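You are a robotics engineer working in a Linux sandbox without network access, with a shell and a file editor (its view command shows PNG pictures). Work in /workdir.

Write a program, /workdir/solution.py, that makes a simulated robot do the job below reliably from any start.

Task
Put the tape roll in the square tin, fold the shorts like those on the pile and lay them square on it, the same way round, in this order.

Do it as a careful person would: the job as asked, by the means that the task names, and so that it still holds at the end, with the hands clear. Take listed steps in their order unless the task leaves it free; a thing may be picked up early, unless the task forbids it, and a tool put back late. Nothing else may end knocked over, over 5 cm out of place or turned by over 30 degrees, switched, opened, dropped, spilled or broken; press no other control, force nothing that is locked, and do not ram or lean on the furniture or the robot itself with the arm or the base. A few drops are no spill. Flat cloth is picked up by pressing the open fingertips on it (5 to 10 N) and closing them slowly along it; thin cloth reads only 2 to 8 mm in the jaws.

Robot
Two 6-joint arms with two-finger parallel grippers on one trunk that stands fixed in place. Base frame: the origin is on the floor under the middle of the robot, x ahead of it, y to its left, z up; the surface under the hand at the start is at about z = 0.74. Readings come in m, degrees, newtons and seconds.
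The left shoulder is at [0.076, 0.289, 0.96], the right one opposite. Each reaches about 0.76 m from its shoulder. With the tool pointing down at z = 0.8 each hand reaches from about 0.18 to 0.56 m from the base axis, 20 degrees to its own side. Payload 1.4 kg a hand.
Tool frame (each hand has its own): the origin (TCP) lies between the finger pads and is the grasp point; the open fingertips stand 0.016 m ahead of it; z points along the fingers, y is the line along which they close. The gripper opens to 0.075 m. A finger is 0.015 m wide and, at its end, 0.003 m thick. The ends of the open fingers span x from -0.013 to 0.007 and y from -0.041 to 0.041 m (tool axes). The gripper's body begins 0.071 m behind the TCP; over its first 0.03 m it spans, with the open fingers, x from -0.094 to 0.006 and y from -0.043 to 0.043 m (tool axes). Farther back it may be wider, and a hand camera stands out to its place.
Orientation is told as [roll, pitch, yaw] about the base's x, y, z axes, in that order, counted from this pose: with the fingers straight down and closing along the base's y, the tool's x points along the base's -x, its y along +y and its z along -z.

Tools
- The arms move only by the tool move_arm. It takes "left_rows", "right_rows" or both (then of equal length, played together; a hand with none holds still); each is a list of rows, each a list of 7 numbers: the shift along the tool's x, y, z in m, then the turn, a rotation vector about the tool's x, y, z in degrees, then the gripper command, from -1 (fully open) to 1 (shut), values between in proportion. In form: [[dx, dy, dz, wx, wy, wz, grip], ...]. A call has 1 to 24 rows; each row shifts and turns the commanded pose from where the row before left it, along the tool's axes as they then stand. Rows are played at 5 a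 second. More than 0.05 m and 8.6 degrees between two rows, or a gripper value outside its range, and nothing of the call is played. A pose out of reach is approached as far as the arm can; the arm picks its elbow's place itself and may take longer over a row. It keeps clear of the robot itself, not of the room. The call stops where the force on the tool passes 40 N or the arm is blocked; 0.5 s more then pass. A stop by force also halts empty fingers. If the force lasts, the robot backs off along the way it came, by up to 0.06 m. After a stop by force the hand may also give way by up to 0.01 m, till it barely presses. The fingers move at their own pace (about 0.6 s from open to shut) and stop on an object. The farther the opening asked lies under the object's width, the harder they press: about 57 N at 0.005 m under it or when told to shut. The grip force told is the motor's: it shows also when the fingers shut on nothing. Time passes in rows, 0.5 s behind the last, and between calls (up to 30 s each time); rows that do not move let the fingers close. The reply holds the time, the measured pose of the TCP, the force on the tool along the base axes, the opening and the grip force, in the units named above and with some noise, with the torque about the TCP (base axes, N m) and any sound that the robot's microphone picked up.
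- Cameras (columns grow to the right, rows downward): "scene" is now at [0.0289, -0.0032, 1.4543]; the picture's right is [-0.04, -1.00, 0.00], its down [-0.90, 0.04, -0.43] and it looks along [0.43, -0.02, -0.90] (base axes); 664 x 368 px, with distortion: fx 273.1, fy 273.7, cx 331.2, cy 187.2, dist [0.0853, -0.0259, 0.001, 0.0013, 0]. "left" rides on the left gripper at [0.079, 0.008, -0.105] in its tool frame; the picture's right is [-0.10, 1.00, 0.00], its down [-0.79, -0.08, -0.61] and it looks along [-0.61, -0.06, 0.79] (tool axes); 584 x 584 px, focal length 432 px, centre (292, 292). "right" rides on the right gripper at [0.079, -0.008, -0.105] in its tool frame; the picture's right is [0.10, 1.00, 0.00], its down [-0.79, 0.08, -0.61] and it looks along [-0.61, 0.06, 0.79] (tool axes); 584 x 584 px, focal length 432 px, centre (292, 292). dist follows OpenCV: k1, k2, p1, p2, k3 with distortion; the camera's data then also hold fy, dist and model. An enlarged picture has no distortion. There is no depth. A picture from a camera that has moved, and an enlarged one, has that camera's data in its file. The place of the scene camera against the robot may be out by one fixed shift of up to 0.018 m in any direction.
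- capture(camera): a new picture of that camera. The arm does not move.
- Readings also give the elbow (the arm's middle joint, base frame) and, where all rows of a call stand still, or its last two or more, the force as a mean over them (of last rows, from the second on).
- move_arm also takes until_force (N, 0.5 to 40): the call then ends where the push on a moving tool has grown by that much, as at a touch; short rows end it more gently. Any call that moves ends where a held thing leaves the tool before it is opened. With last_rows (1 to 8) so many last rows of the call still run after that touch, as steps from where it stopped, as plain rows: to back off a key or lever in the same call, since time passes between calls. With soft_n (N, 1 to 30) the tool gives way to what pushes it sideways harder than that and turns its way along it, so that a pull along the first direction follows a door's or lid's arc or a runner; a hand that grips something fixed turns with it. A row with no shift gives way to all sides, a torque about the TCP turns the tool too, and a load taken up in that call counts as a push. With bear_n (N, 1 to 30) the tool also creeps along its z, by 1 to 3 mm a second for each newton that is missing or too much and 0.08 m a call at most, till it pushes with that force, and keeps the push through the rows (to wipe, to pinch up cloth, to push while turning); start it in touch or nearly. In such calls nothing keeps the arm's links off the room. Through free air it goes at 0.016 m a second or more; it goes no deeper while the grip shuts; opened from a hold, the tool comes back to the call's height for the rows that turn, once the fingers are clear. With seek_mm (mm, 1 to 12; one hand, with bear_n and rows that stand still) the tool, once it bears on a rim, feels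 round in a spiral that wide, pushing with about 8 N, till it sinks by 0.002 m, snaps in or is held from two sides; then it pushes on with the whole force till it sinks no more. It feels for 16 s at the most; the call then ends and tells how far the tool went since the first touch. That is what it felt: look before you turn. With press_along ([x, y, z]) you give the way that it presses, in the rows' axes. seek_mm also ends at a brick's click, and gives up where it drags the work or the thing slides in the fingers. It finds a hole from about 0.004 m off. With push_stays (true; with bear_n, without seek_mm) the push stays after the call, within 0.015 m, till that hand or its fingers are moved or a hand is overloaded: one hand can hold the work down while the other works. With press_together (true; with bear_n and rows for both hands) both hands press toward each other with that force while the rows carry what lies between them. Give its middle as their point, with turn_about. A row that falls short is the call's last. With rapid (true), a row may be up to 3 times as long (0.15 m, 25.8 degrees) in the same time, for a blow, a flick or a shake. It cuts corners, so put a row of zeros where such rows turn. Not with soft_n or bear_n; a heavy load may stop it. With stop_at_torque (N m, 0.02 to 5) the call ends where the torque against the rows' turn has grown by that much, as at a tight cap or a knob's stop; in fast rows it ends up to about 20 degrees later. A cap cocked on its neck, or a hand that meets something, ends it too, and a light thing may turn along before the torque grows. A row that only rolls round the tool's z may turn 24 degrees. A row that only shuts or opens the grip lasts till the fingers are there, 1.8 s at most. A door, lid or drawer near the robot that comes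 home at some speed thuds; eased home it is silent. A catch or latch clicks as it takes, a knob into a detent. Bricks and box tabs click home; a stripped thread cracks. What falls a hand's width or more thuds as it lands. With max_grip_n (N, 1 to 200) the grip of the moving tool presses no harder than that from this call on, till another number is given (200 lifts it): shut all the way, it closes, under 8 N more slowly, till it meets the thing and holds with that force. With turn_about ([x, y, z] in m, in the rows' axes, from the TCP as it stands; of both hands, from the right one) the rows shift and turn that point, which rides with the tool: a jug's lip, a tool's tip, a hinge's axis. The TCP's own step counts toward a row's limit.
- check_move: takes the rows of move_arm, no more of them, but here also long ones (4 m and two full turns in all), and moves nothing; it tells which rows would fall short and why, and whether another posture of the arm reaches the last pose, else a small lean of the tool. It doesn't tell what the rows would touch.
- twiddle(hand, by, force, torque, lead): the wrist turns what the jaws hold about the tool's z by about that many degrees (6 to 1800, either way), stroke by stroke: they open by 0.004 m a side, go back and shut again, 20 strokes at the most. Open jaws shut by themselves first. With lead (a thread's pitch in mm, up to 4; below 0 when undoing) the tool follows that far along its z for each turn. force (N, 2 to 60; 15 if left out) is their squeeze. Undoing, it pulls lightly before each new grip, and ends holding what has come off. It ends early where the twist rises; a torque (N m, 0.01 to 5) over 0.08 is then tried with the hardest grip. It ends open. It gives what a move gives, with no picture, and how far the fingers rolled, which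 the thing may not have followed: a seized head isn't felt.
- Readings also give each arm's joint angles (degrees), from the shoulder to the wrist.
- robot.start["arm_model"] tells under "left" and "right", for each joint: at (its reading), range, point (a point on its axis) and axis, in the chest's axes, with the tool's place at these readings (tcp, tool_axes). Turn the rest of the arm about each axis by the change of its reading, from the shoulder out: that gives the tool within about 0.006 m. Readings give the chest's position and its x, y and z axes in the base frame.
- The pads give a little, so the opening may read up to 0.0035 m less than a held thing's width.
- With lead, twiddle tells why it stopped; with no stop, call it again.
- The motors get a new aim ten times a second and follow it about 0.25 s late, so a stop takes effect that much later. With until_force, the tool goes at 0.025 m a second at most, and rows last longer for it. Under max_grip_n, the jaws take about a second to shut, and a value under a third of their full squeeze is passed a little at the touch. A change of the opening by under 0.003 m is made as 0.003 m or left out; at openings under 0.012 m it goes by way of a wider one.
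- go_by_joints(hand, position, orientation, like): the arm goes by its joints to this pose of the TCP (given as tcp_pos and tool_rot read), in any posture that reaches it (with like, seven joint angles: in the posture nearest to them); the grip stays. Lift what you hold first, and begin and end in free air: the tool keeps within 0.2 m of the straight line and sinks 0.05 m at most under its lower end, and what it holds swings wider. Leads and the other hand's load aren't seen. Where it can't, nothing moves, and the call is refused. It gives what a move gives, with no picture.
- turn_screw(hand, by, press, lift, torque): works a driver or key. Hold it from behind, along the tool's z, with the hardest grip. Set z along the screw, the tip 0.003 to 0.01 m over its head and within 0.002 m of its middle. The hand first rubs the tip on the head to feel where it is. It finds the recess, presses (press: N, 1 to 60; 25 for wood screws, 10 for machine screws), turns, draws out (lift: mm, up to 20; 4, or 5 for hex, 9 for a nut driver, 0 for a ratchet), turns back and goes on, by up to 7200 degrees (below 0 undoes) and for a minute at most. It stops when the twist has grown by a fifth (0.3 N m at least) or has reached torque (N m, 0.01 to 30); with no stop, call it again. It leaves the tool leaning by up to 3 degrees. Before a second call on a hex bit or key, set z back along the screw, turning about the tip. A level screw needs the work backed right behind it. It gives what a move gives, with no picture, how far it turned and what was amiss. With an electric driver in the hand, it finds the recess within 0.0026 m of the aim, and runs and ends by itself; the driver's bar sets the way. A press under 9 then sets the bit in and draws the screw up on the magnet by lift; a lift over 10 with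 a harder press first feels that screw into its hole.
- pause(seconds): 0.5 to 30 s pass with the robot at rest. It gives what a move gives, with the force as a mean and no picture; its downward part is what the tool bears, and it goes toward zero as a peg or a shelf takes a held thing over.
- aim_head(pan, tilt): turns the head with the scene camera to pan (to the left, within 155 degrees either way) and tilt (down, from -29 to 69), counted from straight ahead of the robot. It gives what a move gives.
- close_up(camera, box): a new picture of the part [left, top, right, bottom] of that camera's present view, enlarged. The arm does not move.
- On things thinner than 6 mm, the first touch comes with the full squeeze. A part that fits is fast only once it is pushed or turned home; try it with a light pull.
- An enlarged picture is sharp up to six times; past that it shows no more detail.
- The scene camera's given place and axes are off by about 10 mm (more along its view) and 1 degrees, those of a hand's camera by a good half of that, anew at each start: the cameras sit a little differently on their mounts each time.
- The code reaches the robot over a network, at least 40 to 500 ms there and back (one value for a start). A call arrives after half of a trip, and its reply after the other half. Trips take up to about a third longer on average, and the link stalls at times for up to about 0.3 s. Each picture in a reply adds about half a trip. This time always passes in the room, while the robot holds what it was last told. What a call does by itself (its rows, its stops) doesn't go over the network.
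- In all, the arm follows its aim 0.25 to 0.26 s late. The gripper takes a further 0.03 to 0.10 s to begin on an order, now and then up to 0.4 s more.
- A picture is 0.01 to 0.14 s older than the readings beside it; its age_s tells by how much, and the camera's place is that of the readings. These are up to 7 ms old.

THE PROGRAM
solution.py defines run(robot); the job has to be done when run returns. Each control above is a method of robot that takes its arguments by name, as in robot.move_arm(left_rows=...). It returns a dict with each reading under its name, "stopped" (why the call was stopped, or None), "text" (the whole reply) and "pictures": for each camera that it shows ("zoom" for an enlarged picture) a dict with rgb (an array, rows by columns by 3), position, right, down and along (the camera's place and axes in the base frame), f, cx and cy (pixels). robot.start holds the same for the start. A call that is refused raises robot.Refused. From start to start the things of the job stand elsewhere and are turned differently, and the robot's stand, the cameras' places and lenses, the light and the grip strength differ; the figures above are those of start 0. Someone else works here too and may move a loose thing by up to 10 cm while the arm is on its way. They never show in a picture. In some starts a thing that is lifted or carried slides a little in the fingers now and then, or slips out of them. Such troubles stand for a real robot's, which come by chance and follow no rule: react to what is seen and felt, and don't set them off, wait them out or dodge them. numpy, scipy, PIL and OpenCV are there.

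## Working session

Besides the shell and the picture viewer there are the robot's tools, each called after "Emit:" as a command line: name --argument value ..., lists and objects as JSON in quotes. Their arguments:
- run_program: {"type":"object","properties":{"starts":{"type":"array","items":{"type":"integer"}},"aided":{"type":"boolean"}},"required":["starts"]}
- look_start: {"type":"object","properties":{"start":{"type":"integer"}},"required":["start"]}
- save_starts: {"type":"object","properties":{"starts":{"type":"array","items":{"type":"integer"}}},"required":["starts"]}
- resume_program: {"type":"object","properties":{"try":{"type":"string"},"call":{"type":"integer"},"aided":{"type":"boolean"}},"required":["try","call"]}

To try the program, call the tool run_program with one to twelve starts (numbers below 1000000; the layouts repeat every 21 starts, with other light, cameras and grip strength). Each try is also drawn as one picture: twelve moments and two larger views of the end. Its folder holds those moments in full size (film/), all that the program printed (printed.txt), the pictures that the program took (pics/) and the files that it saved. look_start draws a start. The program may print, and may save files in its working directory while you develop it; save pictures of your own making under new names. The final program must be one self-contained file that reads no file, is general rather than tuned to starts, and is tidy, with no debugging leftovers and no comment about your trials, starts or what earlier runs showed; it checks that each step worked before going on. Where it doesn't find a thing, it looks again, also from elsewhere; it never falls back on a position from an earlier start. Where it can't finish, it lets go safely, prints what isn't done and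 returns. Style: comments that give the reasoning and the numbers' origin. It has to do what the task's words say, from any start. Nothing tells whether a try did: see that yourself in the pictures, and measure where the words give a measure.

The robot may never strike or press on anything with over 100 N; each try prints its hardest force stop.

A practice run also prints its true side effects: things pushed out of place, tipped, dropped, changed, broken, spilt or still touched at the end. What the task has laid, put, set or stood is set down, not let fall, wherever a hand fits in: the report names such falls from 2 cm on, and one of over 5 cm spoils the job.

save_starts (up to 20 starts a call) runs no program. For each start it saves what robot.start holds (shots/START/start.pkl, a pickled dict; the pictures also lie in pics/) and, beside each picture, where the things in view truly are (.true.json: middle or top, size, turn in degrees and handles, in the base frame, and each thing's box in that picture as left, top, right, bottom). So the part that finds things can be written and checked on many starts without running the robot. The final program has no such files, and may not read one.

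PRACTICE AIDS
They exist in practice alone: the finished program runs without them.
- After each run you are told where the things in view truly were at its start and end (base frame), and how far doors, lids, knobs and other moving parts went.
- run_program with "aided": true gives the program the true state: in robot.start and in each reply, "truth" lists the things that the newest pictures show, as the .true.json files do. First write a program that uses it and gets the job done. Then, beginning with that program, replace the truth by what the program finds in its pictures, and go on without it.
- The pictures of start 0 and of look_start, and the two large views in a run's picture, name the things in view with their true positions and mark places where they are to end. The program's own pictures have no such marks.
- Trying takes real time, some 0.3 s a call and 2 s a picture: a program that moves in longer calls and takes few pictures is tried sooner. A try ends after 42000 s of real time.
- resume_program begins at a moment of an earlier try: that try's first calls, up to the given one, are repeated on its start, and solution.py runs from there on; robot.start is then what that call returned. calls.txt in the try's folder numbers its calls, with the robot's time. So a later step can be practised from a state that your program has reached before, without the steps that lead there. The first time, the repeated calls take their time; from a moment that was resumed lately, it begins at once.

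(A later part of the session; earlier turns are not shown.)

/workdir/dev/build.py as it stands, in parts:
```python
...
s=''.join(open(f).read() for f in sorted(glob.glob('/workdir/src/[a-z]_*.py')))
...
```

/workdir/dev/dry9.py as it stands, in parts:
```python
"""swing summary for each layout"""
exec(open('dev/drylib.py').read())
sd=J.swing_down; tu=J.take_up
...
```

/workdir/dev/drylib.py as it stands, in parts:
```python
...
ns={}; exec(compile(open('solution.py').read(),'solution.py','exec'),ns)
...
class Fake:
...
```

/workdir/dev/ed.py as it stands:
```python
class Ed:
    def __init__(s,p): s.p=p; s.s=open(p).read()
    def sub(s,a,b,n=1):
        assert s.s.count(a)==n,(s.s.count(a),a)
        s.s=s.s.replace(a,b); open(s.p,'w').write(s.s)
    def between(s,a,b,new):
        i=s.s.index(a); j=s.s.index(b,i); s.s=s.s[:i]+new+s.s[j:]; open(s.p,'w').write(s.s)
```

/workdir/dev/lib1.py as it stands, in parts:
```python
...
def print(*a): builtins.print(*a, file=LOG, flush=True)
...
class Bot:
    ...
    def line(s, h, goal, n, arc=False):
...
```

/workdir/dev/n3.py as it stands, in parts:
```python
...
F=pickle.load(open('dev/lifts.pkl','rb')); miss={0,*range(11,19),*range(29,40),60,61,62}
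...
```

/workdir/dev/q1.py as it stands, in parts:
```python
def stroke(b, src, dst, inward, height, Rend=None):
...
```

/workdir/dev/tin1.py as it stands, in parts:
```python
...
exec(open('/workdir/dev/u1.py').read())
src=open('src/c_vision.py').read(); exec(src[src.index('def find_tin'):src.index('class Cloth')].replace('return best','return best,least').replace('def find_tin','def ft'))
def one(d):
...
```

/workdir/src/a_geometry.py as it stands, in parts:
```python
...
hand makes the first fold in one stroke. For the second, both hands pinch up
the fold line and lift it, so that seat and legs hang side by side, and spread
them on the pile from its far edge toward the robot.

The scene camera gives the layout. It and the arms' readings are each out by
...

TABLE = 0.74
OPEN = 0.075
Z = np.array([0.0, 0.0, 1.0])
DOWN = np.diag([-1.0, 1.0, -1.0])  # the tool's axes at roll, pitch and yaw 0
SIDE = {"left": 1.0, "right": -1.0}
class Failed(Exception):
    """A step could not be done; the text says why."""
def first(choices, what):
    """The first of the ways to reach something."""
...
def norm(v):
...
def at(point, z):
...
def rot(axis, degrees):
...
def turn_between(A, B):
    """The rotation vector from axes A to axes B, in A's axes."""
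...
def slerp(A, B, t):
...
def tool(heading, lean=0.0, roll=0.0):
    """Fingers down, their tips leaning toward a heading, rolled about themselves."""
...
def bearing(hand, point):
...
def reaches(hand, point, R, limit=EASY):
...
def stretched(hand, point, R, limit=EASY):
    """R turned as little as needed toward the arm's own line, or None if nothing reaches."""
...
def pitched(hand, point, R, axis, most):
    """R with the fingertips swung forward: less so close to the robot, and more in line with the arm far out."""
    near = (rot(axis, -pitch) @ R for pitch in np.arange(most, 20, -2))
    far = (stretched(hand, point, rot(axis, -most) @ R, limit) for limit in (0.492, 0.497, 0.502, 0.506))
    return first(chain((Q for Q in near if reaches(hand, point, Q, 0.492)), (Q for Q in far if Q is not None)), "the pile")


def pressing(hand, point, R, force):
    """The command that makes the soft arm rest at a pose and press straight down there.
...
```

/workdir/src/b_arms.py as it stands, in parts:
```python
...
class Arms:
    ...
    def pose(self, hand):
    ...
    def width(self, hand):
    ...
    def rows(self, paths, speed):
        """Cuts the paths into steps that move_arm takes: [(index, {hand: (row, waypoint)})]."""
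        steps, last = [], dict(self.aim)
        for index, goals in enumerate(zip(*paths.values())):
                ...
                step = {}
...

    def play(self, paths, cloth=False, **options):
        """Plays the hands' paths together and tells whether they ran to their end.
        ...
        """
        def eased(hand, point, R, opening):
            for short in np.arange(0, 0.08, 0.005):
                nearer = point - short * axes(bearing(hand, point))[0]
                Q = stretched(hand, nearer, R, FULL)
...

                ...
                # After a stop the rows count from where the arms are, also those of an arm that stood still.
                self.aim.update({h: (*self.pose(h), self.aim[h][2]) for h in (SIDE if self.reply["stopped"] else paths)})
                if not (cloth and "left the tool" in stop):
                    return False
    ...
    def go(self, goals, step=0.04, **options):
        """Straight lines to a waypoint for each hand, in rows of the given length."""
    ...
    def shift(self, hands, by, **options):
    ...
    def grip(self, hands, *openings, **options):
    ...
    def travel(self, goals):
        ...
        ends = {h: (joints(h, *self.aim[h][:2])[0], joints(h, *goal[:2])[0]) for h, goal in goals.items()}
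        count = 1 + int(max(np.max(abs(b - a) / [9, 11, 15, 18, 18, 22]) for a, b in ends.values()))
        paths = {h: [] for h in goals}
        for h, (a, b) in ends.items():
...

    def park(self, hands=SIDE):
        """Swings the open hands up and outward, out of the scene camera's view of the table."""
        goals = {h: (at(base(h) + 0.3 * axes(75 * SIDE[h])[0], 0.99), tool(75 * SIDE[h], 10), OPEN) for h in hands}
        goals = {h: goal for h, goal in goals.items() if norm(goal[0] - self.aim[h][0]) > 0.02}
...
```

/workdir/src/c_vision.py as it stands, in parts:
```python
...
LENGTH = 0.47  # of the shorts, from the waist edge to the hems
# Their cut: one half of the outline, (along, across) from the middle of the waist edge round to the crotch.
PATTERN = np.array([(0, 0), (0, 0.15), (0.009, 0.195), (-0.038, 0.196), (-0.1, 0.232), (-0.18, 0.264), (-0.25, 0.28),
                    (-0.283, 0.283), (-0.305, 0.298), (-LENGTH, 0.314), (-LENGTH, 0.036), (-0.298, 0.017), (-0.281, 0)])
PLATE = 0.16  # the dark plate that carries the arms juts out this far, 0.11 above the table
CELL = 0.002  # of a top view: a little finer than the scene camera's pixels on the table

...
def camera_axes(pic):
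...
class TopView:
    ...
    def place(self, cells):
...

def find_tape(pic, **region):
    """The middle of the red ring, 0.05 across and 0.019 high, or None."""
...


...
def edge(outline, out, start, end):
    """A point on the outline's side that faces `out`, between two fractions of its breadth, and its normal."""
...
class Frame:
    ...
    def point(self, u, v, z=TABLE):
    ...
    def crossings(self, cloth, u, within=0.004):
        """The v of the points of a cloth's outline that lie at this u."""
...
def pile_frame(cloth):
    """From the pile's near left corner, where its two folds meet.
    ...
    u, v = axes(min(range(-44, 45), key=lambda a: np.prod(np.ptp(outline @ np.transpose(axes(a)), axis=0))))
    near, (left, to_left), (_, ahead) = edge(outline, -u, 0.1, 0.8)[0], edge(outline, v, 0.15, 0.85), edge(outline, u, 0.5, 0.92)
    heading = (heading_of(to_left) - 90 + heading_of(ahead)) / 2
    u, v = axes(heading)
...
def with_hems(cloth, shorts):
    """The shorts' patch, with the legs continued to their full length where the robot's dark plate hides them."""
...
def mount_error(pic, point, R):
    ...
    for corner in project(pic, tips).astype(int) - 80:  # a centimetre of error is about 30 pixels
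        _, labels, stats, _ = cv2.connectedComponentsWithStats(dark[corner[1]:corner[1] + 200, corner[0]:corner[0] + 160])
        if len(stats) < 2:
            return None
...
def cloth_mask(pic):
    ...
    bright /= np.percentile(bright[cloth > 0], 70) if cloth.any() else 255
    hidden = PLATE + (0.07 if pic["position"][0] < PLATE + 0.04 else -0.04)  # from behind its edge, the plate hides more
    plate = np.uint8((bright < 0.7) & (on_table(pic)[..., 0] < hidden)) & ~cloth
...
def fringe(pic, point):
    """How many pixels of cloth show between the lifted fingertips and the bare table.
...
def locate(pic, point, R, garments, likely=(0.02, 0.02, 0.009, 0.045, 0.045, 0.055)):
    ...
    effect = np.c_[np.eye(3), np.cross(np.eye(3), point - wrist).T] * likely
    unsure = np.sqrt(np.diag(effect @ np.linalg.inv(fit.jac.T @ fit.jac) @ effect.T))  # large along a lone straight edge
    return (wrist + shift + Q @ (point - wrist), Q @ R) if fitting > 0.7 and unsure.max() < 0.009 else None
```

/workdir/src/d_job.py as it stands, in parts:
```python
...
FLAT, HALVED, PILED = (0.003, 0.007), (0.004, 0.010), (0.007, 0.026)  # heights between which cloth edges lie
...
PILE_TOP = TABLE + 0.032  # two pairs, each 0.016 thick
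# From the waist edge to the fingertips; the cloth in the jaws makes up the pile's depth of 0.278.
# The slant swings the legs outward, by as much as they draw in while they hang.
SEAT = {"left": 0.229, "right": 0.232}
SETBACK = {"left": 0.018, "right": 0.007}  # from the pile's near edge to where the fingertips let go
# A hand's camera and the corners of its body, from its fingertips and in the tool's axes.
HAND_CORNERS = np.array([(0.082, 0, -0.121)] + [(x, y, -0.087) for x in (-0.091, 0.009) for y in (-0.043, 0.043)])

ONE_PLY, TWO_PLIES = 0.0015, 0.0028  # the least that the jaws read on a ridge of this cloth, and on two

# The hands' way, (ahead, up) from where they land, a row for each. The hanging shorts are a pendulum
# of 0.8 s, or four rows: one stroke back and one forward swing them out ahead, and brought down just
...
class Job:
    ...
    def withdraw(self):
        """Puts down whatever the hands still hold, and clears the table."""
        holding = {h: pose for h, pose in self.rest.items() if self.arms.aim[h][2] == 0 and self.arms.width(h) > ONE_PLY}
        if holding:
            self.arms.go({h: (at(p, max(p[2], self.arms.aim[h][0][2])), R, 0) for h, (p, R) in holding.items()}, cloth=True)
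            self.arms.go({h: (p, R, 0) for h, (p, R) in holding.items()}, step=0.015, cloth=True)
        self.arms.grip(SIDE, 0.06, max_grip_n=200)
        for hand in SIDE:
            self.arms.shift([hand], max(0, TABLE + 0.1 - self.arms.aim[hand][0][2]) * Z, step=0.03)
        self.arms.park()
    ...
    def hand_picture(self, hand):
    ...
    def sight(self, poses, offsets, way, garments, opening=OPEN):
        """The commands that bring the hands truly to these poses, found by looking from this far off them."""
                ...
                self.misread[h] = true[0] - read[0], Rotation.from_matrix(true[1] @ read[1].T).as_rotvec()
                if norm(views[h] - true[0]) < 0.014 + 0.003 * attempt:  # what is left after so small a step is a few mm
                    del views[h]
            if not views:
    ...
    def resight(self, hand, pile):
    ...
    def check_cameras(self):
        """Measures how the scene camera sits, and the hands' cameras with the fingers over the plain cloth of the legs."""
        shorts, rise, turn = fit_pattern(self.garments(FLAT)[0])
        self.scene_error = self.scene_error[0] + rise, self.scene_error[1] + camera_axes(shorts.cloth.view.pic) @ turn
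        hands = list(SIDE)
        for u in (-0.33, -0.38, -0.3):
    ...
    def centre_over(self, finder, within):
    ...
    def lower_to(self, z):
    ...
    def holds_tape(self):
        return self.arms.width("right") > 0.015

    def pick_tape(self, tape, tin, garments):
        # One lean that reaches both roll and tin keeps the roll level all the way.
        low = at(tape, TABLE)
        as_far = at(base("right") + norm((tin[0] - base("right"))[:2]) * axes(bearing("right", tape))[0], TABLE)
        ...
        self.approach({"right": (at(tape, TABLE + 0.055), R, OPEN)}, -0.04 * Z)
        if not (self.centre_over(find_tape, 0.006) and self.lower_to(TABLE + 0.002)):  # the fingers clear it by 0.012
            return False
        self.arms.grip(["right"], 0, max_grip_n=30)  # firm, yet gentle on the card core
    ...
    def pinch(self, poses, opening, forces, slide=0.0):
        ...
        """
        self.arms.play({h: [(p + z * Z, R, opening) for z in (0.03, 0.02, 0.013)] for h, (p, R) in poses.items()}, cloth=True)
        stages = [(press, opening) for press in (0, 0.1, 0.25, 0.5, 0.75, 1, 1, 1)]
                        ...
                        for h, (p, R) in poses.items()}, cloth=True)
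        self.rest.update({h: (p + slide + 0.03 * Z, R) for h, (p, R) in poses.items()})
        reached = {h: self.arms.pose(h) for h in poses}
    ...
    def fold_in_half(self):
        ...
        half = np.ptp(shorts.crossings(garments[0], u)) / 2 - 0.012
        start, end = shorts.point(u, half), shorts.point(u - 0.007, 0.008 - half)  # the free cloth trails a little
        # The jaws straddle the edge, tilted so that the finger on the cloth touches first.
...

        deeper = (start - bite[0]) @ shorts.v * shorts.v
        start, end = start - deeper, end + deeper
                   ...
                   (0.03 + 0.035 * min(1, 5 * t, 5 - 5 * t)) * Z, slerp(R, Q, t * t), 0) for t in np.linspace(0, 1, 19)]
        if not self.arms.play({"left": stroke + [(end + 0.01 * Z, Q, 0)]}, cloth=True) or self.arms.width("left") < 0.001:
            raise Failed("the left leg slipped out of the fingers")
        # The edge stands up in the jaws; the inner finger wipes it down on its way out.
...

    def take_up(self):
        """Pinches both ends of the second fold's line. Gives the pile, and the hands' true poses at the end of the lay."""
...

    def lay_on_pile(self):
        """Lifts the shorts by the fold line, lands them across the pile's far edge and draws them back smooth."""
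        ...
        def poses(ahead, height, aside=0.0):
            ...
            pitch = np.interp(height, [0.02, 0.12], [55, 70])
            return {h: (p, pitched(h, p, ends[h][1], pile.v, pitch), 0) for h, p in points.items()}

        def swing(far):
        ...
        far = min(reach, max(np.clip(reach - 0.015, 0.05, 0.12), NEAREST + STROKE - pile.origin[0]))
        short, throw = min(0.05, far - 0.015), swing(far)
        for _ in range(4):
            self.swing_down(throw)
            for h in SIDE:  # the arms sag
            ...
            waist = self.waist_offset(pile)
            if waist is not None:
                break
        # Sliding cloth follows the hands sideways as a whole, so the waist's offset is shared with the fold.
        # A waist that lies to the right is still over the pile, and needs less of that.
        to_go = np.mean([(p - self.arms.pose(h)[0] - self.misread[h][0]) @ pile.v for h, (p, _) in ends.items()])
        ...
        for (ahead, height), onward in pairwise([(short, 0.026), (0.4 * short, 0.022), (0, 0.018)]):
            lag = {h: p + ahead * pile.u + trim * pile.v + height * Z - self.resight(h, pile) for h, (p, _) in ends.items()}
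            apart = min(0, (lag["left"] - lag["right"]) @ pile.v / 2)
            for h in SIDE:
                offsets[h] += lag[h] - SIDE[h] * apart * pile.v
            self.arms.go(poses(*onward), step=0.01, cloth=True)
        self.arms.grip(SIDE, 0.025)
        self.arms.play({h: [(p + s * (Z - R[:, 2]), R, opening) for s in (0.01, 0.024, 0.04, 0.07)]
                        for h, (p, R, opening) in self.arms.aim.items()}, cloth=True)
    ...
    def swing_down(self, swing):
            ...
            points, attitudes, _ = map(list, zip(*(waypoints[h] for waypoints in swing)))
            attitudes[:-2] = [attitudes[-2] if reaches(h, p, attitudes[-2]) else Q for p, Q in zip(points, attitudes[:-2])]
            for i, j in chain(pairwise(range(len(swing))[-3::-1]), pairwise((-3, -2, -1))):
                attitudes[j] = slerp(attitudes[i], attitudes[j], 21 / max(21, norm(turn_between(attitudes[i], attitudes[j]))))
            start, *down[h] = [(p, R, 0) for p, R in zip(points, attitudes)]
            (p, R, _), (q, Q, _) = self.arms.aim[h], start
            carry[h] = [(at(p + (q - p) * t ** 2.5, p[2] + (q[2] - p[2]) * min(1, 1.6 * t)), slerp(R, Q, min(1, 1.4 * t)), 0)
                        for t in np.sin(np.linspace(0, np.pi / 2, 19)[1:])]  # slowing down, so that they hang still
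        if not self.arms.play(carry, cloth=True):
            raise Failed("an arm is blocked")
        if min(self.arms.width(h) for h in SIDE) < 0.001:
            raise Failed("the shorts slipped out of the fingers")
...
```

```bash
cd /workdir && cat > dev/trace.py <<'E'
exec(open('dev/drylib.py').read())
import hashlib
for k in sys.argv[1:]:
    SH=np.array([0.004,-0.003,0.002]); ns['find_tape']=ft; F=Fake(int(k)); T=[]; ma=F.move_arm
    F.move_arm=lambda **kw:(T.append(kw),ma(**kw))[1]
    ns['run'](F); print(k,len(T),hashlib.md5(repr(T).encode()).hexdigest())
E
sed -i 's/0.008 - half/0.010 - half/' src/d_job.py && python dev/build.py && python dev/trace.py 0 9 12 13 > /tmp/before.txt
python - <<'E'
exec(open('dev/ed.py').read())
e=Ed('src/a_geometry.py')
e.sub('''the fold line and lift it, so that seat and legs hang side by side, and spread
them on the pile from its far edge toward the robot.
''','''the fold line and lift it, so that seat and legs hang side by side. They swing
them out to land flat across the pile's far edge, and draw them back into place.
''')
e.sub('''TABLE = 0.74
OPEN = 0.075
''','''TABLE = 0.74  # the height of its top
OPEN = 0.075  # the jaws' full opening
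''')
e.sub('''    near = (rot(axis, -pitch) @ R for pitch in np.arange(most, 20, -2))
    far = (stretched(hand, point, rot(axis, -most) @ R, limit) for limit in (0.492, 0.497, 0.502, 0.506))
    return first(chain((Q for Q in near if reaches(hand, point, Q, 0.492)), (Q for Q in far if Q is not None)), "the pile")
''','''    limits = 0.492, 0.497, 0.502, 0.506  # the elbow straightens only as far as it must
    near = (rot(axis, -pitch) @ R for pitch in np.arange(most, 20, -2))
    far = (stretched(hand, point, rot(axis, -most) @ R, limit) for limit in limits)
    ways = chain((Q for Q in near if reaches(hand, point, Q, limits[0])), (Q for Q in far if Q is not None))
    return first(ways, "the pile")
''')
e=Ed('src/b_arms.py')
e.sub('''        """Cuts the paths into steps that move_arm takes: [(index, {hand: (row, waypoint)})]."""
''','''        """Cuts the paths into steps within move_arm's 0.05 m and 8.6 degrees: [(index, {hand: (row, waypoint)})]."""
''')
e.sub('''                self.aim.update({h: (*self.pose(h), self.aim[h][2]) for h in (SIDE if self.reply["stopped"] else paths)})
''','''                for h in SIDE if self.reply["stopped"] else paths:
                    self.aim[h] = *self.pose(h), self.aim[h][2]
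''')
e.sub('''        def eased(hand, point, R, opening):
''','''        def eased(hand, point, R, opening):
            """A waypoint just out of reach would end the call, so it is turned, or drawn in, till it is within."""
''')
e.sub('''        count = 1 + int(max(np.max(abs(b - a) / [9, 11, 15, 18, 18, 22]) for a, b in ends.values()))
''','''        pace = [9, 11, 15, 18, 18, 22]  # degrees a row: the more a joint carries, the slower it goes
        count = 1 + int(max(np.max(abs(b - a) / pace) for a, b in ends.values()))
''')
e.sub('''    def park(self, hands=SIDE):''','''    def park(self):''')
e.sub('''tool(75 * SIDE[h], 10), OPEN) for h in hands}''','''tool(75 * SIDE[h], 10), OPEN) for h in SIDE}''')
e=Ed('src/c_vision.py')
e.sub('''PATTERN = np.array([(0, 0), (0, 0.15), (0.009, 0.195), (-0.038, 0.196), (-0.1, 0.232), (-0.18, 0.264), (-0.25, 0.28),
                    (-0.283, 0.283), (-0.305, 0.298), (-LENGTH, 0.314), (-LENGTH, 0.036), (-0.298, 0.017), (-0.281, 0)])
''','''PATTERN = np.array([(0, 0), (0, 0.15), (0.009, 0.195), (-0.038, 0.196), (-0.1, 0.232), (-0.18, 0.264),
                    (-0.25, 0.28), (-0.283, 0.283), (-0.305, 0.298), (-LENGTH, 0.314), (-LENGTH, 0.036),
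                    (-0.298, 0.017), (-0.281, 0)])
''')
e.sub('''    near, (left, to_left), (_, ahead) = edge(outline, -u, 0.1, 0.8)[0], edge(outline, v, 0.15, 0.85), edge(outline, u, 0.5, 0.92)
''','''    near, _ = edge(outline, -u, 0.1, 0.8)
    left, to_left = edge(outline, v, 0.15, 0.85)
    _, ahead = edge(outline, u, 0.5, 0.92)  # the waistband is the left part of the far side
''')
e.sub('''    unsure = np.sqrt(np.diag(effect @ np.linalg.inv(fit.jac.T @ fit.jac) @ effect.T))  # large along a lone straight edge
''','''    unsure = np.sqrt(np.diag(effect @ np.linalg.inv(fit.jac.T @ fit.jac) @ effect.T))  # large along a lone edge
''')
e=Ed('src/d_job.py')
e.sub('''# The slant swings the legs outward, by as much as they draw in while they hang.
''','''# The slight slant turns the legs outward, since they draw in while they hang.
''')
e.sub('''(-0.043, 0.043)])

ONE_PLY''','''(-0.043, 0.043)])
ONE_PLY''')
e.between('''# The hands' way, (ahead, up)''','''SWING = ''','''# The hands' way, a row for each point: (ahead of where they land, up from the pile). The hanging shorts are
# a pendulum of 0.8 s, or four rows: one stroke back and one forward swing them out ahead, and brought down
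# just then, they land stretched out. The way ends high enough for the soft arms to sag and overshoot by 0.04.
''')
e.sub('''        holding = {h: pose for h, pose in self.rest.items() if self.arms.aim[h][2] == 0 and self.arms.width(h) > ONE_PLY}
        if holding:
            self.arms.go({h: (at(p, max(p[2], self.arms.aim[h][0][2])), R, 0) for h, (p, R) in holding.items()}, cloth=True)
''','''        aim = self.arms.aim
        holding = {h: pose for h, pose in self.rest.items() if aim[h][2] == 0 and self.arms.width(h) > ONE_PLY}
        if holding:
            self.arms.go({h: (at(p, max(p[2], aim[h][0][2])), R, 0) for h, (p, R) in holding.items()}, cloth=True)
''')
e.sub('''TABLE + 0.1 - self.arms.aim[hand][0][2]''','''TABLE + 0.1 - aim[hand][0][2]''')
e.sub('''                if norm(views[h] - true[0]) < 0.014 + 0.003 * attempt:  # what is left after so small a step is a few mm
''','''                if norm(views[h] - true[0]) < 0.014 + 0.003 * attempt:  # so small a step leaves only a few mm
''')
e.sub('''        self.scene_error = self.scene_error[0] + rise, self.scene_error[1] + camera_axes(shorts.cloth.view.pic) @ turn
''','''        self.scene_error = self.scene_error[0] + rise, self.scene_error[1] + camera_axes(shorts.cloth.view.pic) @ turn
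''')
e.sub('''        if not (self.centre_over(find_tape, 0.006) and self.lower_to(TABLE + 0.002)):  # the fingers clear it by 0.012
''','''        # The open fingers clear the roll by 0.012 a side; half of that is allowed.
        if not (self.centre_over(find_tape, 0.006) and self.lower_to(TABLE + 0.002)):
''')
e.sub('''        return self.arms.width("right") > 0.015
''','''        return self.arms.width("right") > 0.015  # jaws that have missed the roll shut all the way
''')
e.sub('''    def pick_tape(self, tape, tin, garments):
''','''    def pick_tape(self, tape, tin, garments):
        """Takes the roll by its outside, and tells whether the jaws hold it."""
''')
e.between('''        self.arms.play({h: [(p + z * Z, R, opening) for z in (0.03''','''        self.rest.update''','''        heights = 0.03, 0.02, 0.013  # ever slower toward the touch
        self.arms.play({h: [(p + z * Z, R, opening) for z in heights] for h, (p, R) in poses.items()}, cloth=True)
        stages = [(press, opening) for press in (0, 0.1, 0.25, 0.5, 0.75, 1, 1, 1)]
        stages += [(1, w) for w in (*np.linspace(opening, 0.013, 15)[1:], 0.006, 0)]
        self.arms.play({h: [(*pressing(h, p + (1 - w / opening) * slide, R, press * forces[h]), w)
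                            for press, w in stages] for h, (p, R) in poses.items()}, cloth=True)
''')
e.sub('''        deeper = (start - bite[0])''','''        # A bite that lies farther in than planned has to end as much farther in on the other side.
        deeper = (start - bite[0])''')
e.sub('''        if not self.arms.play({"left": stroke + [(end + 0.01 * Z, Q, 0)]}, cloth=True) or self.arms.width("left") < 0.001:
''','''        stroke.append((end + 0.01 * Z, Q, 0))
        if not self.arms.play({"left": stroke}, cloth=True) or self.arms.width("left") < EMPTY:
''')
e.sub('''for h in SIDE) < 0.001:''','''for h in SIDE) < EMPTY:''')
e.sub('''ONE_PLY, TWO_PLIES = 0.0015''','''EMPTY = 0.001  # the most that shut jaws read with nothing in them
ONE_PLY, TWO_PLIES = 0.0015''')
e.between('''    def take_up(self):''','''    def lay_on_pile(self):''','''    def fold_line(self, halved, pile):
        """The hands' poses at the two ends of the second fold's line: where they bite, and where they let go."""
        shorts = self.shorts
        fold, seam = shorts.crossings(halved, -0.23, 0.02).max(), shorts.crossings(halved, -0.26).min()
        holds, ends = {}, {}
        # One hand holds beside the crotch's slit, the other near the side seam.
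        for h, v in (("left", fold - 0.04), ("right", seam + 0.028)):
            p, shut = shorts.point(-SEAT[h] - OPEN / 2, v), shorts.point(-SEAT[h], v)
            # The first fold stands up as the shorts hang, and so is aimed a little past the pile's.
            end = pile.point(SETBACK[h], 0.012 + v - fold, PILE_TOP)
            # The hands close along the legs and lean in from the sides, by 26 degrees to keep their bodies
            # apart. An arm that has to reach across to the pile would twist the cloth there, so its hand
            # leans more: up to 38 degrees, at which its camera still clears the table.
            least = int(np.clip(SIDE[h] * (pile.heading - bearing(h, end)) - 14, 26, 38))
            stances = sorted(product(range(0, 46, 5), range(least, 39)), key=lambda s: 1.5 * s[0] + s[1])
            # The near finger is tilted down: only under load does it take the lower leg along.
            grips = (rot(shorts.v, -2) @ tool(shorts.heading - SIDE[h] * (90 - yaw), lean) for yaw, lean in stances)
            R = first((R for R in grips if reaches(h, p, R) and reaches(h, shut, R, 0.503)), "the shorts' middle")
            holds[h], ends[h] = (p, R), (end, rot(Z, pile.heading - shorts.heading) @ R)
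        return holds, ends

    def take_up(self):
        """Takes hold of the second fold's line. Gives the pile, and the hands' true poses at the end of the lay."""
        shorts = self.shorts
        halved, pile = self.garments(HALVED)
        garments = with_hems(halved, shorts), pile
        pile = pile_frame(pile)
        holds, ends = self.fold_line(garments[0], pile)

        # The empty hands sight the pile first: later the shorts hang in front of their cameras.
        offsets = {h: 0.012 * pile.u + 0.045 * SIDE[h] * pile.v + 0.05 * Z for h in SIDE}
        self.sight({h: (p, pitched(h, p + 0.02 * pile.u, R, pile.v, 55)) for h, (p, R) in ends.items()},
                   offsets, -0.04 * (pile.u + Z), garments, 0)
        at_pile = dict(self.misread)
        self.arms.shift(SIDE, 0.06 * Z)
        offsets = {h: 0.04 * SIDE[h] * shorts.v - 0.085 * shorts.u + 0.06 * Z for h in SIDE}  # to see the hems too
        way = 0.03 * shorts.v - 0.04 * Z
        holds = self.sight(holds, offsets, way, garments)
        self.misread = at_pile

        self.hover(holds, way, OPEN)
        bites = self.pinch_both_legs(holds)
        return pile, {h: (p + (bites[h] - holds[h][0]) @ shorts.v * pile.v, R) for h, (p, R) in ends.items()}

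    def pinch_both_legs(self, holds):
        """Bites and lifts a little till both hands have both plies, and gives the points where they took them."""
        u, v = self.shorts.u, self.shorts.v
        # To take the lower leg along needs a harder press than one ply, most of all at the open side.
        forces = {"left": 22, "right": 26}
        # The upper ply slides under a moving finger. The far finger stays put, to keep the waist flush.
        slide = OPEN / 2 * u
        thin = list(SIDE)
        # A bite that fails leaves a ridge and draws the edge in, so the next ones lie beside it and farther in.
        for beyond, inward in ((0, 0), (0.003, 0.008), (-0.002, 0.014), (0.009, 0.012)):
            bites = {h: (holds[h][0] + beyond * u - inward * SIDE[h] * v, holds[h][1]) for h in thin}
            for h, (_, Q) in self.pinch(bites, OPEN, forces, slide).items():
                # The drag of a loaded near finger tips the hand by about 7 degrees; a next bite makes up for less.
                p, R = holds[h]
                holds[h] = p, rot(v, R @ turn_between(R, Q) @ v - 7) @ R
            low = dict(self.arms.aim)
            self.arms.shift(SIDE, 0.06 * Z, step=0.025, cloth=True)
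            # On the left the crotch seam carries the lower leg along; on the right only the jaws do.
            missed = fringe(self.hand_picture("right"), self.arms.pose("right")[0]) > 95  # 0.03 at the fingertips
            thin = [h for h in SIDE if self.arms.width(h) < TWO_PLIES or h == "right" and missed]
            if not thin:
                return {h: low[h][0] for h in SIDE}
            self.arms.go(low, step=0.02, cloth=True)
            self.unpinch({h: holds[h][0] + beyond * u for h in thin}, OPEN)
        raise Failed("the fingers don't get hold of both legs")

''')
e.sub('''            return {h: (p, pitched(h, p, ends[h][1], pile.v, pitch), 0) for h, p in points.items()}
''','''            return {h: (p, pitched(h, p, ends[h][1], pile.v, pitch), 0) for h, p in points.items()}
''')
e.sub('''        short, throw = min(0.05, far - 0.015), swing(far)
''','''        short = min(0.05, far - 0.015)  # where the drag halts for a look, so a bad landing can be done again
''')
e.sub('self.swing_down(throw)','self.swing_down(swing(far))')
e.sub('''            if waist is not None:
                break
''','''            if waist is not None:
                break

''')
e.sub('''            lag = {h: p + ahead * pile.u + trim * pile.v + height * Z - self.resight(h, pile) for h, (p, _) in ends.items()}
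''','''            lag = {h: p + ahead * pile.u + trim * pile.v + height * Z - self.resight(h, pile)
                   for h, (p, _) in ends.items()}
''')
e.sub('''        self.arms.grip(SIDE, 0.025)
''','''        # The jaws open only a little, so as not to dig into the pile, and back off along the fingers.
        self.arms.grip(SIDE, 0.025)
''')
e.sub('''                attitudes[j] = slerp(attitudes[i], attitudes[j], 21 / max(21, norm(turn_between(attitudes[i], attitudes[j]))))
''','''                turn = norm(turn_between(attitudes[i], attitudes[j]))
                attitudes[j] = slerp(attitudes[i], attitudes[j], 21 / max(21, turn))
''')
e.sub('''            carry[h] = [(at(p + (q - p) * t ** 2.5, p[2] + (q[2] - p[2]) * min(1, 1.6 * t)), slerp(R, Q, min(1, 1.4 * t)), 0)
                        for t in np.sin(np.linspace(0, np.pi / 2, 19)[1:])]  # slowing down, so that they hang still
''','''            # Up first, to clear the tin and the pile; then across, slowing down so that the shorts hang still.
            carry[h] = [(at(p + (q - p) * t ** 2.5, p[2] + (q[2] - p[2]) * min(1, 1.6 * t)),
                         slerp(R, Q, min(1, 1.4 * t)), 0) for t in np.sin(np.linspace(0, np.pi / 2, 19)[1:])]
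''')
E
python dev/build.py && python dev/trace.py 0 9 12 13 > /tmp/after.txt; cat /tmp/before.txt /tmp/after.txt; awk 'length>120{print FILENAME": "FNR": "length}' src/*; python -m pyflakes solution.py 2>&1 | head; grep -n "SWING = " -B4 -A3 solution.py
```

```text
0 50 fc5cd4560fa837a327de3dea35e1a3dc
9 50 9f7ac7ac9ed0ff1d1fd358658fdd2aff
12 50 af788b3ad7bb7222010b4e1ab84d73c8
13 50 6851bbe2ff2fc17722714de5a97a8f0f
0 50 fc5cd4560fa837a327de3dea35e1a3dc
9 50 9f7ac7ac9ed0ff1d1fd358658fdd2aff
12 50 af788b3ad7bb7222010b4e1ab84d73c8
13 50 6851bbe2ff2fc17722714de5a97a8f0f
src/c_vision.py: 254: 122
src/c_vision.py: 283: 121
src/d_job.py: 152: 123
src/d_job.py: 458: 123
python3.13: No module named pyflakes
656-
657-# The hands' way, a row for each point: (ahead of where they land, up from the pile). The hanging shorts are
658-# a pendulum of 0.8 s, or four rows: one stroke back and one forward swing them out ahead, and brought down
659-# just then, they land stretched out. The way ends high enough for the soft arms to sag and overshoot by 0.04.
660:SWING = [(-0.03, 0.32), (-0.125, 0.3), (-0.22, 0.32), (-0.09, 0.28), (0, 0.32), (0, 0.18), (0, 0.067)]
661-STROKE = -min(SWING)[0]
662-NEAREST = 0.33  # closer to the robot than this, the left wrist would meet the right arm
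663-
```

```bash
cd /workdir && sed -n '254p;283p' src/c_vision.py; sed -n '152p;458p' src/d_job.py; python - <<'E'
exec(open('dev/ed.py').read())
e=Ed('src/c_vision.py')
e.sub('''        _, labels, stats, _ = cv2.connectedComponentsWithStats(dark[corner[1]:corner[1] + 200, corner[0]:corner[0] + 160])
''','''        window = dark[corner[1]:corner[1] + 200, corner[0]:corner[0] + 160]
        _, labels, stats, _ = cv2.connectedComponentsWithStats(window)
''')
e.sub("# from behind its edge, the plate hides more","# seen from behind, it hides more")
e=Ed('src/d_job.py')
e.sub("Measures how the scene camera sits, and the hands' cameras with the fingers over the plain cloth of the legs.","Measures how the scene camera sits, and the hands' cameras with the fingers over the legs' plain cloth.")
e.sub('''            attitudes[:-2] = [attitudes[-2] if reaches(h, p, attitudes[-2]) else Q for p, Q in zip(points, attitudes[:-2])]
''','''            kept = attitudes[-2]
            attitudes[:-2] = [kept if reaches(h, p, kept) else Q for p, Q in zip(points, attitudes[:-2])]
''')
E
python dev/build.py && python dev/trace.py 0 12; cat > dev/faults.py <<'E'
exec(open('dev/drylib.py').read())
SH=np.zeros(3)
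def go(tag,**patch):
    global F
    old={}
    for k,v in patch.items():
        if hasattr(J,k): old[k]=getattr(J,k); setattr(J,k,v)
        else: old[k]=ns[k]; ns[k]=v
    if 'find_tape' not in patch: ns['find_tape']=ft
    F=Fake(3); print('--',tag); ns['run'](F); print('   calls',F.n,'bad',len(F.bad),'ends',[np.round(F.P[h][0],2) for h in F.P])
    for k,v in old.items():
        if hasattr(J,k): setattr(J,k,v)
        else: ns[k]=v
go('missed',fringe=lambda *a:200)
go('no locate',locate=lambda *a,**k:None)
go('heap',waist_offset=lambda *a:None)
go('no tin',find_tin=lambda *a,**k:None)
E
timeout 550 python dev/faults.py
```

```text
        _, labels, stats, _ = cv2.connectedComponentsWithStats(dark[corner[1]:corner[1] + 200, corner[0]:corner[0] + 160])
    hidden = PLATE + (0.07 if pic["position"][0] < PLATE + 0.04 else -0.04)  # from behind its edge, the plate hides more
        """Measures how the scene camera sits, and the hands' cameras with the fingers over the plain cloth of the legs."""
            attitudes[:-2] = [attitudes[-2] if reaches(h, p, attitudes[-2]) else Q for p, Q in zip(points, attitudes[:-2])]
0 50 fc5cd4560fa837a327de3dea35e1a3dc
12 50 af788b3ad7bb7222010b4e1ab84d73c8
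-- missed
Not done: fold the shorts across and lay them square on the pile. Reason: the fingers don't get hold of both legs
   calls 139 bad 0 ends [array([0.14, 0.59, 1.01]), array([ 0.14, -0.59,  1.01])]
-- no locate
Not done: fold one leg of the shorts over the other; fold the shorts across and lay them square on the pile. Reason: the hand cameras don't show the cloth where the scene camera saw it
   calls 80 bad 0 ends [array([0.14, 0.59, 1.01]), array([ 0.14, -0.59,  1.01])]
-- heap
Not done: fold the shorts across and lay them square on the pile. Reason: the shorts won't land stretched out
   calls 68 bad 0 ends [array([0.14, 0.59, 1.01]), array([ 0.14, -0.59,  1.01])]
-- no tin
Not done: put the tape roll in the tin; fold one leg of the shorts over the other; fold the shorts across and lay them square on the pile. Reason: can't see the tape roll and the tin
   calls 12 bad 0 ends [array([0.14, 0.59, 1.01]), array([ 0.14, -0.59,  1.01])]
```

Emit:
run_program --starts '[20,273,274,275,276,277,278,279,280,281,282,283]'

```text
start 20: the program ran to its end; ended at 155 s after 89 calls; force stops 0; side effects: none; picture: runs/038_start20/film.png
truly, at the start (base frame, m): tape roll middle [0.303, -0.216, 0.749], turned -4.0 degrees; tin top [0.279, -0.384, 0.744], turned -95.0 degrees; blue work shorts middle [0.449, 0.164, 0.743], its own corners (two of the hem, then the upper outer ends) [[0.238, 0.5, 0.747], [0.185, -0.132, 0.746], [0.673, -0.054, 0.747], [0.705, 0.338, 0.751]], the middle of its top edge [0.69, 0.144, 0.742], 100% lying open; square tin middle [0.279, -0.384, 0.755], turned -95.0 degrees; folded work shorts middle [0.55, -0.309, 0.764], turned -92.0 degrees; folded work shorts middle [0.542, -0.321, 0.748], turned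 -94.0 degrees
truly, at the end (base frame, m): tape roll middle [0.276, -0.385, 0.753], turned -83.0 degrees; tin top [0.279, -0.384, 0.744], turned -95.0 degrees; blue work shorts middle [0.531, -0.288, 0.781], its own corners (two of the hem, then the upper outer ends) [[0.589, -0.462, 0.776], [0.6, -0.462, 0.789], [0.693, -0.341, 0.777], [0.666, -0.352, 0.789]], the middle of its top edge [0.682, -0.16, 0.794], 31% lying open; square tin middle [0.279, -0.384, 0.755], turned -95.0 degrees

start 273: the program ran to its end; ended at 152 s after 99 calls; force stops 0; side effects: none; picture: runs/038_start273/film.png
truly, at the start (base frame, m): tape roll middle [0.384, -0.188, 0.749], turned -75.0 degrees; tin top [0.383, -0.368, 0.744], turned -93.0 degrees; blue work shorts middle [0.534, 0.186, 0.743], its own corners (two of the hem, then the upper outer ends) [[0.312, 0.514, 0.747], [0.281, -0.119, 0.746], [0.765, -0.025, 0.747], [0.784, 0.368, 0.751]], the middle of its top edge [0.776, 0.174, 0.742], 100% lying open; square tin middle [0.383, -0.368, 0.755], turned -93.0 degrees; folded work shorts middle [0.675, -0.322, 0.764], turned -88.0 degrees; folded work shorts middle [0.669, -0.332, 0.748], turned -90.0 degrees
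truly, at the end (base frame, m): tape roll middle [0.382, -0.366, 0.753], turned -143.0 degrees; tin top [0.383, -0.368, 0.744], turned -93.0 degrees; blue work shorts middle [0.661, -0.302, 0.782], its own corners (two of the hem, then the upper outer ends) [[0.724, -0.459, 0.774], [0.764, -0.467, 0.766], [0.815, -0.358, 0.777], [0.805, -0.332, 0.789]], the middle of its top edge [0.8, -0.163, 0.779], 32% lying open; square tin middle [0.383, -0.368, 0.755], turned -93.0 degrees

start 274: the program ran to its end; ended at 144 s after 89 calls; force stops 0; side effects: none; picture: runs/038_start274/film.png
truly, at the start (base frame, m): tape roll middle [0.308, -0.116, 0.749], turned 5.0 degrees; tin top [0.36, -0.309, 0.744], turned -92.0 degrees; blue work shorts middle [0.507, 0.245, 0.743], its own corners (two of the hem, then the upper outer ends) [[0.283, 0.572, 0.747], [0.256, -0.061, 0.746], [0.74, 0.037, 0.747], [0.756, 0.429, 0.751]], the middle of its top edge [0.749, 0.235, 0.742], 100% lying open; square tin middle [0.36, -0.309, 0.755], turned -92.0 degrees; folded work shorts middle [0.621, -0.229, 0.764], turned -90.0 degrees; folded work shorts middle [0.614, -0.242, 0.748], turned -93.0 degrees
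truly, at the end (base frame, m): tape roll middle [0.361, -0.312, 0.753], turned -8.0 degrees; tin top [0.36, -0.309, 0.744], turned -92.0 degrees; blue work shorts middle [0.606, -0.211, 0.781], its own corners (two of the hem, then the upper outer ends) [[0.675, -0.385, 0.774], [0.685, -0.382, 0.785], [0.763, -0.269, 0.775], [0.74, -0.273, 0.789]], the middle of its top edge [0.753, -0.089, 0.796], 31% lying open; square tin middle [0.36, -0.309, 0.755], turned -92.0 degrees

start 275: the program ran to its end; ended at 152 s after 94 calls; force stops 0; side effects: none; picture: runs/038_start275/film.png
truly, at the start (base frame, m): tape roll middle [0.365, -0.108, 0.749], turned -81.0 degrees; tin top [0.263, -0.305, 0.744], turned -103.0 degrees; blue work shorts middle [0.507, 0.214, 0.743], its own corners (two of the hem, then the upper outer ends) [[0.345, 0.576, 0.747], [0.205, -0.043, 0.746], [0.699, -0.033, 0.747], [0.785, 0.351, 0.751]], the middle of its top edge [0.743, 0.161, 0.742], 100% lying open; square tin middle [0.263, -0.305, 0.755], turned -103.0 degrees; folded work shorts middle [0.55, -0.284, 0.764], turned -90.0 degrees; folded work shorts middle [0.546, -0.289, 0.748], turned -93.0 degrees
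truly, at the end (base frame, m): tape roll middle [0.263, -0.307, 0.753], turned -131.0 degrees; tin top [0.263, -0.305, 0.744], turned -103.0 degrees; blue work shorts middle [0.528, -0.272, 0.782], its own corners (two of the hem, then the upper outer ends) [[0.593, -0.438, 0.774], [0.602, -0.446, 0.794], [0.682, -0.341, 0.777], [0.658, -0.337, 0.793]], the middle of its top edge [0.679, -0.156, 0.794], 31% lying open; front end shield middle [0.24, -0.864, 0.754], turned -103.0 degrees; square tin middle [0.263, -0.305, 0.755], turned -103.0 degrees; blue fan middle [0.375, -0.856, 0.748], turned -103.0 degrees; wound fan stator middle [0.215, -0.975, 0.763], turned -103.0 degrees

start 276: the program ran to its end; ended at 141 s after 89 calls; force stops 0; side effects: none; picture: runs/038_start276/film.png
truly, at the start (base frame, m): tape roll middle [0.3, -0.24, 0.749], turned 80.0 degrees; tin top [0.298, -0.38, 0.744], turned -93.0 degrees; blue work shorts middle [0.451, 0.173, 0.743], its own corners (two of the hem, then the upper outer ends) [[0.231, 0.503, 0.747], [0.197, -0.131, 0.746], [0.682, -0.038, 0.747], [0.703, 0.354, 0.751]], the middle of its top edge [0.693, 0.16, 0.742], 100% lying open; square tin middle [0.298, -0.38, 0.755], turned -93.0 degrees; folded work shorts middle [0.597, -0.317, 0.764], turned -87.0 degrees; folded work shorts middle [0.592, -0.326, 0.748], turned -89.0 degrees
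truly, at the end (base frame, m): tape roll middle [0.308, -0.382, 0.753], turned 89.0 degrees; tin top [0.303, -0.382, 0.744], turned -95.0 degrees; blue work shorts middle [0.584, -0.305, 0.781], its own corners (two of the hem, then the upper outer ends) [[0.657, -0.457, 0.773], [0.679, -0.48, 0.777], [0.739, -0.358, 0.775], [0.722, -0.338, 0.79]], the middle of its top edge [0.713, -0.161, 0.78], 32% lying open; square tin middle [0.303, -0.382, 0.755], turned -95.0 degrees

start 277: the program ran to its end; ended at 144 s after 93 calls; force stops 0; side effects: none; picture: runs/038_start277/film.png
truly, at the start (base frame, m): tape roll middle [0.391, -0.118, 0.749], turned 75.0 degrees; tin top [0.367, -0.285, 0.744], turned -93.0 degrees; blue work shorts middle [0.524, 0.266, 0.743], its own corners (two of the hem, then the upper outer ends) [[0.306, 0.597, 0.747], [0.267, -0.036, 0.746], [0.753, 0.053, 0.747], [0.777, 0.446, 0.751]], the middle of its top edge [0.766, 0.251, 0.742], 100% lying open; square tin middle [0.367, -0.285, 0.755], turned -93.0 degrees
truly, at the end (base frame, m): tape roll middle [0.368, -0.288, 0.753], turned 84.0 degrees; tin top [0.367, -0.285, 0.744], turned -93.0 degrees; blue work shorts middle [0.661, -0.191, 0.781], its own corners (two of the hem, then the upper outer ends) [[0.697, -0.358, 0.773], [0.714, -0.368, 0.793], [0.806, -0.283, 0.774], [0.774, -0.278, 0.79]], the middle of its top edge [0.831, -0.1, 0.794], 31% lying open

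start 278: the program ran to its end; ended at 166 s after 88 calls; force stops 0; side effects: none; picture: runs/038_start278/film.png
truly, at the start (base frame, m): tape roll middle [0.34, -0.171, 0.749], turned -3.0 degrees; tin top [0.303, -0.283, 0.744], turned -93.0 degrees; blue work shorts middle [0.451, 0.271, 0.743], its own corners (two of the hem, then the upper outer ends) [[0.228, 0.599, 0.747], [0.199, -0.035, 0.746], [0.683, 0.062, 0.747], [0.701, 0.455, 0.751]], the middle of its top edge [0.693, 0.26, 0.742], 100% lying open; square tin middle [0.303, -0.283, 0.755], turned -93.0 degrees; blue fan middle [0.51, -0.805, 0.748], turned -93.0 degrees; folded work shorts middle [0.58, -0.226, 0.764], turned -104.0 degrees; folded work shorts middle [0.576, -0.228, 0.748], turned -107.0 degrees
truly, at the end (base frame, m): tape roll middle [0.301, -0.282, 0.753], turned -37.0 degrees; tin top [0.303, -0.283, 0.744], turned -93.0 degrees; blue work shorts middle [0.574, -0.2, 0.782], its own corners (two of the hem, then the upper outer ends) [[0.593, -0.375, 0.773], [0.615, -0.383, 0.787], [0.713, -0.299, 0.776], [0.687, -0.295, 0.794]], the middle of its top edge [0.751, -0.119, 0.794], 31% lying open; front end shield middle [0.378, -0.837, 0.754], turned -93.0 degrees; square tin middle [0.303, -0.283, 0.755], turned -93.0 degrees

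start 279: the program ran to its end; ended at 165 s after 91 calls; force stops 0; side effects: none; picture: runs/038_start279/film.png
truly, at the start (base frame, m): tape roll middle [0.341, -0.273, 0.749], turned 86.0 degrees; tin top [0.435, -0.395, 0.744], turned -88.0 degrees; blue work shorts middle [0.534, 0.17, 0.743], its own corners (two of the hem, then the upper outer ends) [[0.283, 0.477, 0.747], [0.31, -0.157, 0.746], [0.784, -0.018, 0.747], [0.767, 0.375, 0.751]], the middle of its top edge [0.776, 0.18, 0.742], 100% lying open; square tin middle [0.435, -0.395, 0.755], turned -88.0 degrees; folded work shorts middle [0.683, -0.323, 0.764], turned -74.0 degrees; folded work shorts middle [0.68, -0.328, 0.748], turned -77.0 degrees
truly, at the end (base frame, m): tape roll middle [0.44, -0.397, 0.753], turned 66.0 degrees; tin top [0.435, -0.395, 0.744], turned -88.0 degrees; blue work shorts middle [0.66, -0.258, 0.789], its own corners (two of the hem, then the upper outer ends) [[0.743, -0.449, 0.774], [0.681, -0.338, 0.773], [0.692, -0.187, 0.773], [0.821, -0.284, 0.779]], the middle of its top edge [0.746, -0.115, 0.777], 32% lying open; square tin middle [0.435, -0.395, 0.755], turned -88.0 degrees
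Not done: fold the shorts across and lay them square on the pile. Reason: the shorts stand out past the pile by 4 cm

start 280: the program ran to its end; ended at 136 s after 88 calls; force stops 1, the hardest at 40 N; side effects: none; picture: runs/038_start280/film.png
truly, at the start (base frame, m): tape roll middle [0.437, -0.116, 0.749], turned -74.0 degrees; tin top [0.491, -0.24, 0.744], turned -80.0 degrees; blue work shorts middle [0.512, 0.333, 0.743], its own corners (two of the hem, then the upper outer ends) [[0.22, 0.602, 0.747], [0.334, -0.022, 0.746], [0.785, 0.181, 0.747], [0.713, 0.568, 0.751]], the middle of its top edge [0.749, 0.376, 0.742], 100% lying open; square tin middle [0.491, -0.24, 0.755], turned -80.0 degrees
truly, at the end (base frame, m): tape roll middle [0.489, -0.247, 0.753], turned -75.0 degrees; tin top [0.491, -0.24, 0.744], turned -80.0 degrees; blue work shorts middle [0.717, -0.113, 0.782], its own corners (two of the hem, then the upper outer ends) [[0.794, -0.285, 0.775], [0.832, -0.264, 0.776], [0.886, -0.144, 0.772], [0.864, -0.143, 0.79]], the middle of its top edge [0.844, 0.044, 0.788], 32% lying open

start 281: the program ran to its end; ended at 131 s after 87 calls; force stops 1, the hardest at 40 N; side effects: none; picture: runs/038_start281/film.png
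truly, at the start (base frame, m): tape roll middle [0.397, -0.056, 0.749], turned 12.0 degrees; tin top [0.491, -0.241, 0.744], turned -76.0 degrees; blue work shorts middle [0.477, 0.333, 0.743], its own corners (two of the hem, then the upper outer ends) [[0.171, 0.584, 0.747], [0.322, -0.032, 0.746], [0.759, 0.198, 0.747], [0.665, 0.579, 0.751]], the middle of its top edge [0.712, 0.39, 0.742], 100% lying open; square tin middle [0.491, -0.241, 0.755], turned -76.0 degrees
truly, at the end (base frame, m): tape roll middle [0.494, -0.242, 0.753], turned -24.0 degrees; tin top [0.491, -0.241, 0.744], turned -76.0 degrees; blue work shorts middle [0.733, -0.063, 0.782], its own corners (two of the hem, then the upper outer ends) [[0.823, -0.229, 0.777], [0.859, -0.206, 0.777], [0.897, -0.084, 0.771], [0.879, -0.08, 0.795]], the middle of its top edge [0.838, 0.102, 0.785], 32% lying open

start 282: the program ran to its end; ended at 175 s after 91 calls; force stops 0; side effects: none; picture: runs/038_start282/film.png
truly, at the start (base frame, m): tape roll middle [0.24, -0.218, 0.749], turned -35.0 degrees; tin top [0.25, -0.324, 0.744], turned -4.0 degrees; blue work shorts middle [0.425, 0.165, 0.743], its own corners (two of the hem, then the upper outer ends) [[0.2, 0.491, 0.747], [0.174, -0.143, 0.746], [0.658, -0.043, 0.747], [0.673, 0.349, 0.751]], the middle of its top edge [0.666, 0.155, 0.742], 100% lying open; square tin middle [0.25, -0.324, 0.755], turned -4.0 degrees; folded work shorts middle [0.508, -0.341, 0.764], turned -79.0 degrees; folded work shorts middle [0.504, -0.346, 0.748], turned -81.0 degrees
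truly, at the end (base frame, m): tape roll middle [0.253, -0.328, 0.753], turned -78.0 degrees; tin top [0.25, -0.324, 0.744], turned -4.0 degrees; blue work shorts middle [0.487, -0.327, 0.781], its own corners (two of the hem, then the upper outer ends) [[0.584, -0.485, 0.773], [0.62, -0.468, 0.774], [0.649, -0.358, 0.776], [0.636, -0.336, 0.789]], the middle of its top edge [0.597, -0.165, 0.777], 32% lying open; square tin middle [0.25, -0.324, 0.755], turned -4.0 degrees

start 283: the program ran to its end; ended at 132 s after 91 calls; force stops 0; side effects: none; picture: runs/038_start283/film.png
truly, at the start (base frame, m): tape roll middle [0.368, -0.15, 0.749], turned -148.0 degrees; tin top [0.363, -0.29, 0.744], turned -92.0 degrees; blue work shorts middle [0.509, 0.264, 0.743], its own corners (two of the hem, then the upper outer ends) [[0.284, 0.591, 0.747], [0.258, -0.043, 0.746], [0.742, 0.056, 0.747], [0.757, 0.449, 0.751]], the middle of its top edge [0.75, 0.254, 0.742], 100% lying open; square tin middle [0.363, -0.29, 0.755], turned -92.0 degrees; folded work shorts middle [0.617, -0.246, 0.764], turned -84.0 degrees; folded work shorts middle [0.612, -0.254, 0.748], turned -86.0 degrees
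truly, at the end (base frame, m): tape roll middle [0.359, -0.292, 0.753], turned -136.0 degrees; tin top [0.363, -0.29, 0.744], turned -92.0 degrees; blue work shorts middle [0.598, -0.233, 0.781], its own corners (two of the hem, then the upper outer ends) [[0.679, -0.407, 0.767], [0.709, -0.392, 0.773], [0.762, -0.244, 0.774], [0.741, -0.271, 0.786]], the middle of its top edge [0.711, -0.077, 0.794], 33% lying open; square tin middle [0.363, -0.29, 0.755], turned -92.0 degrees
```

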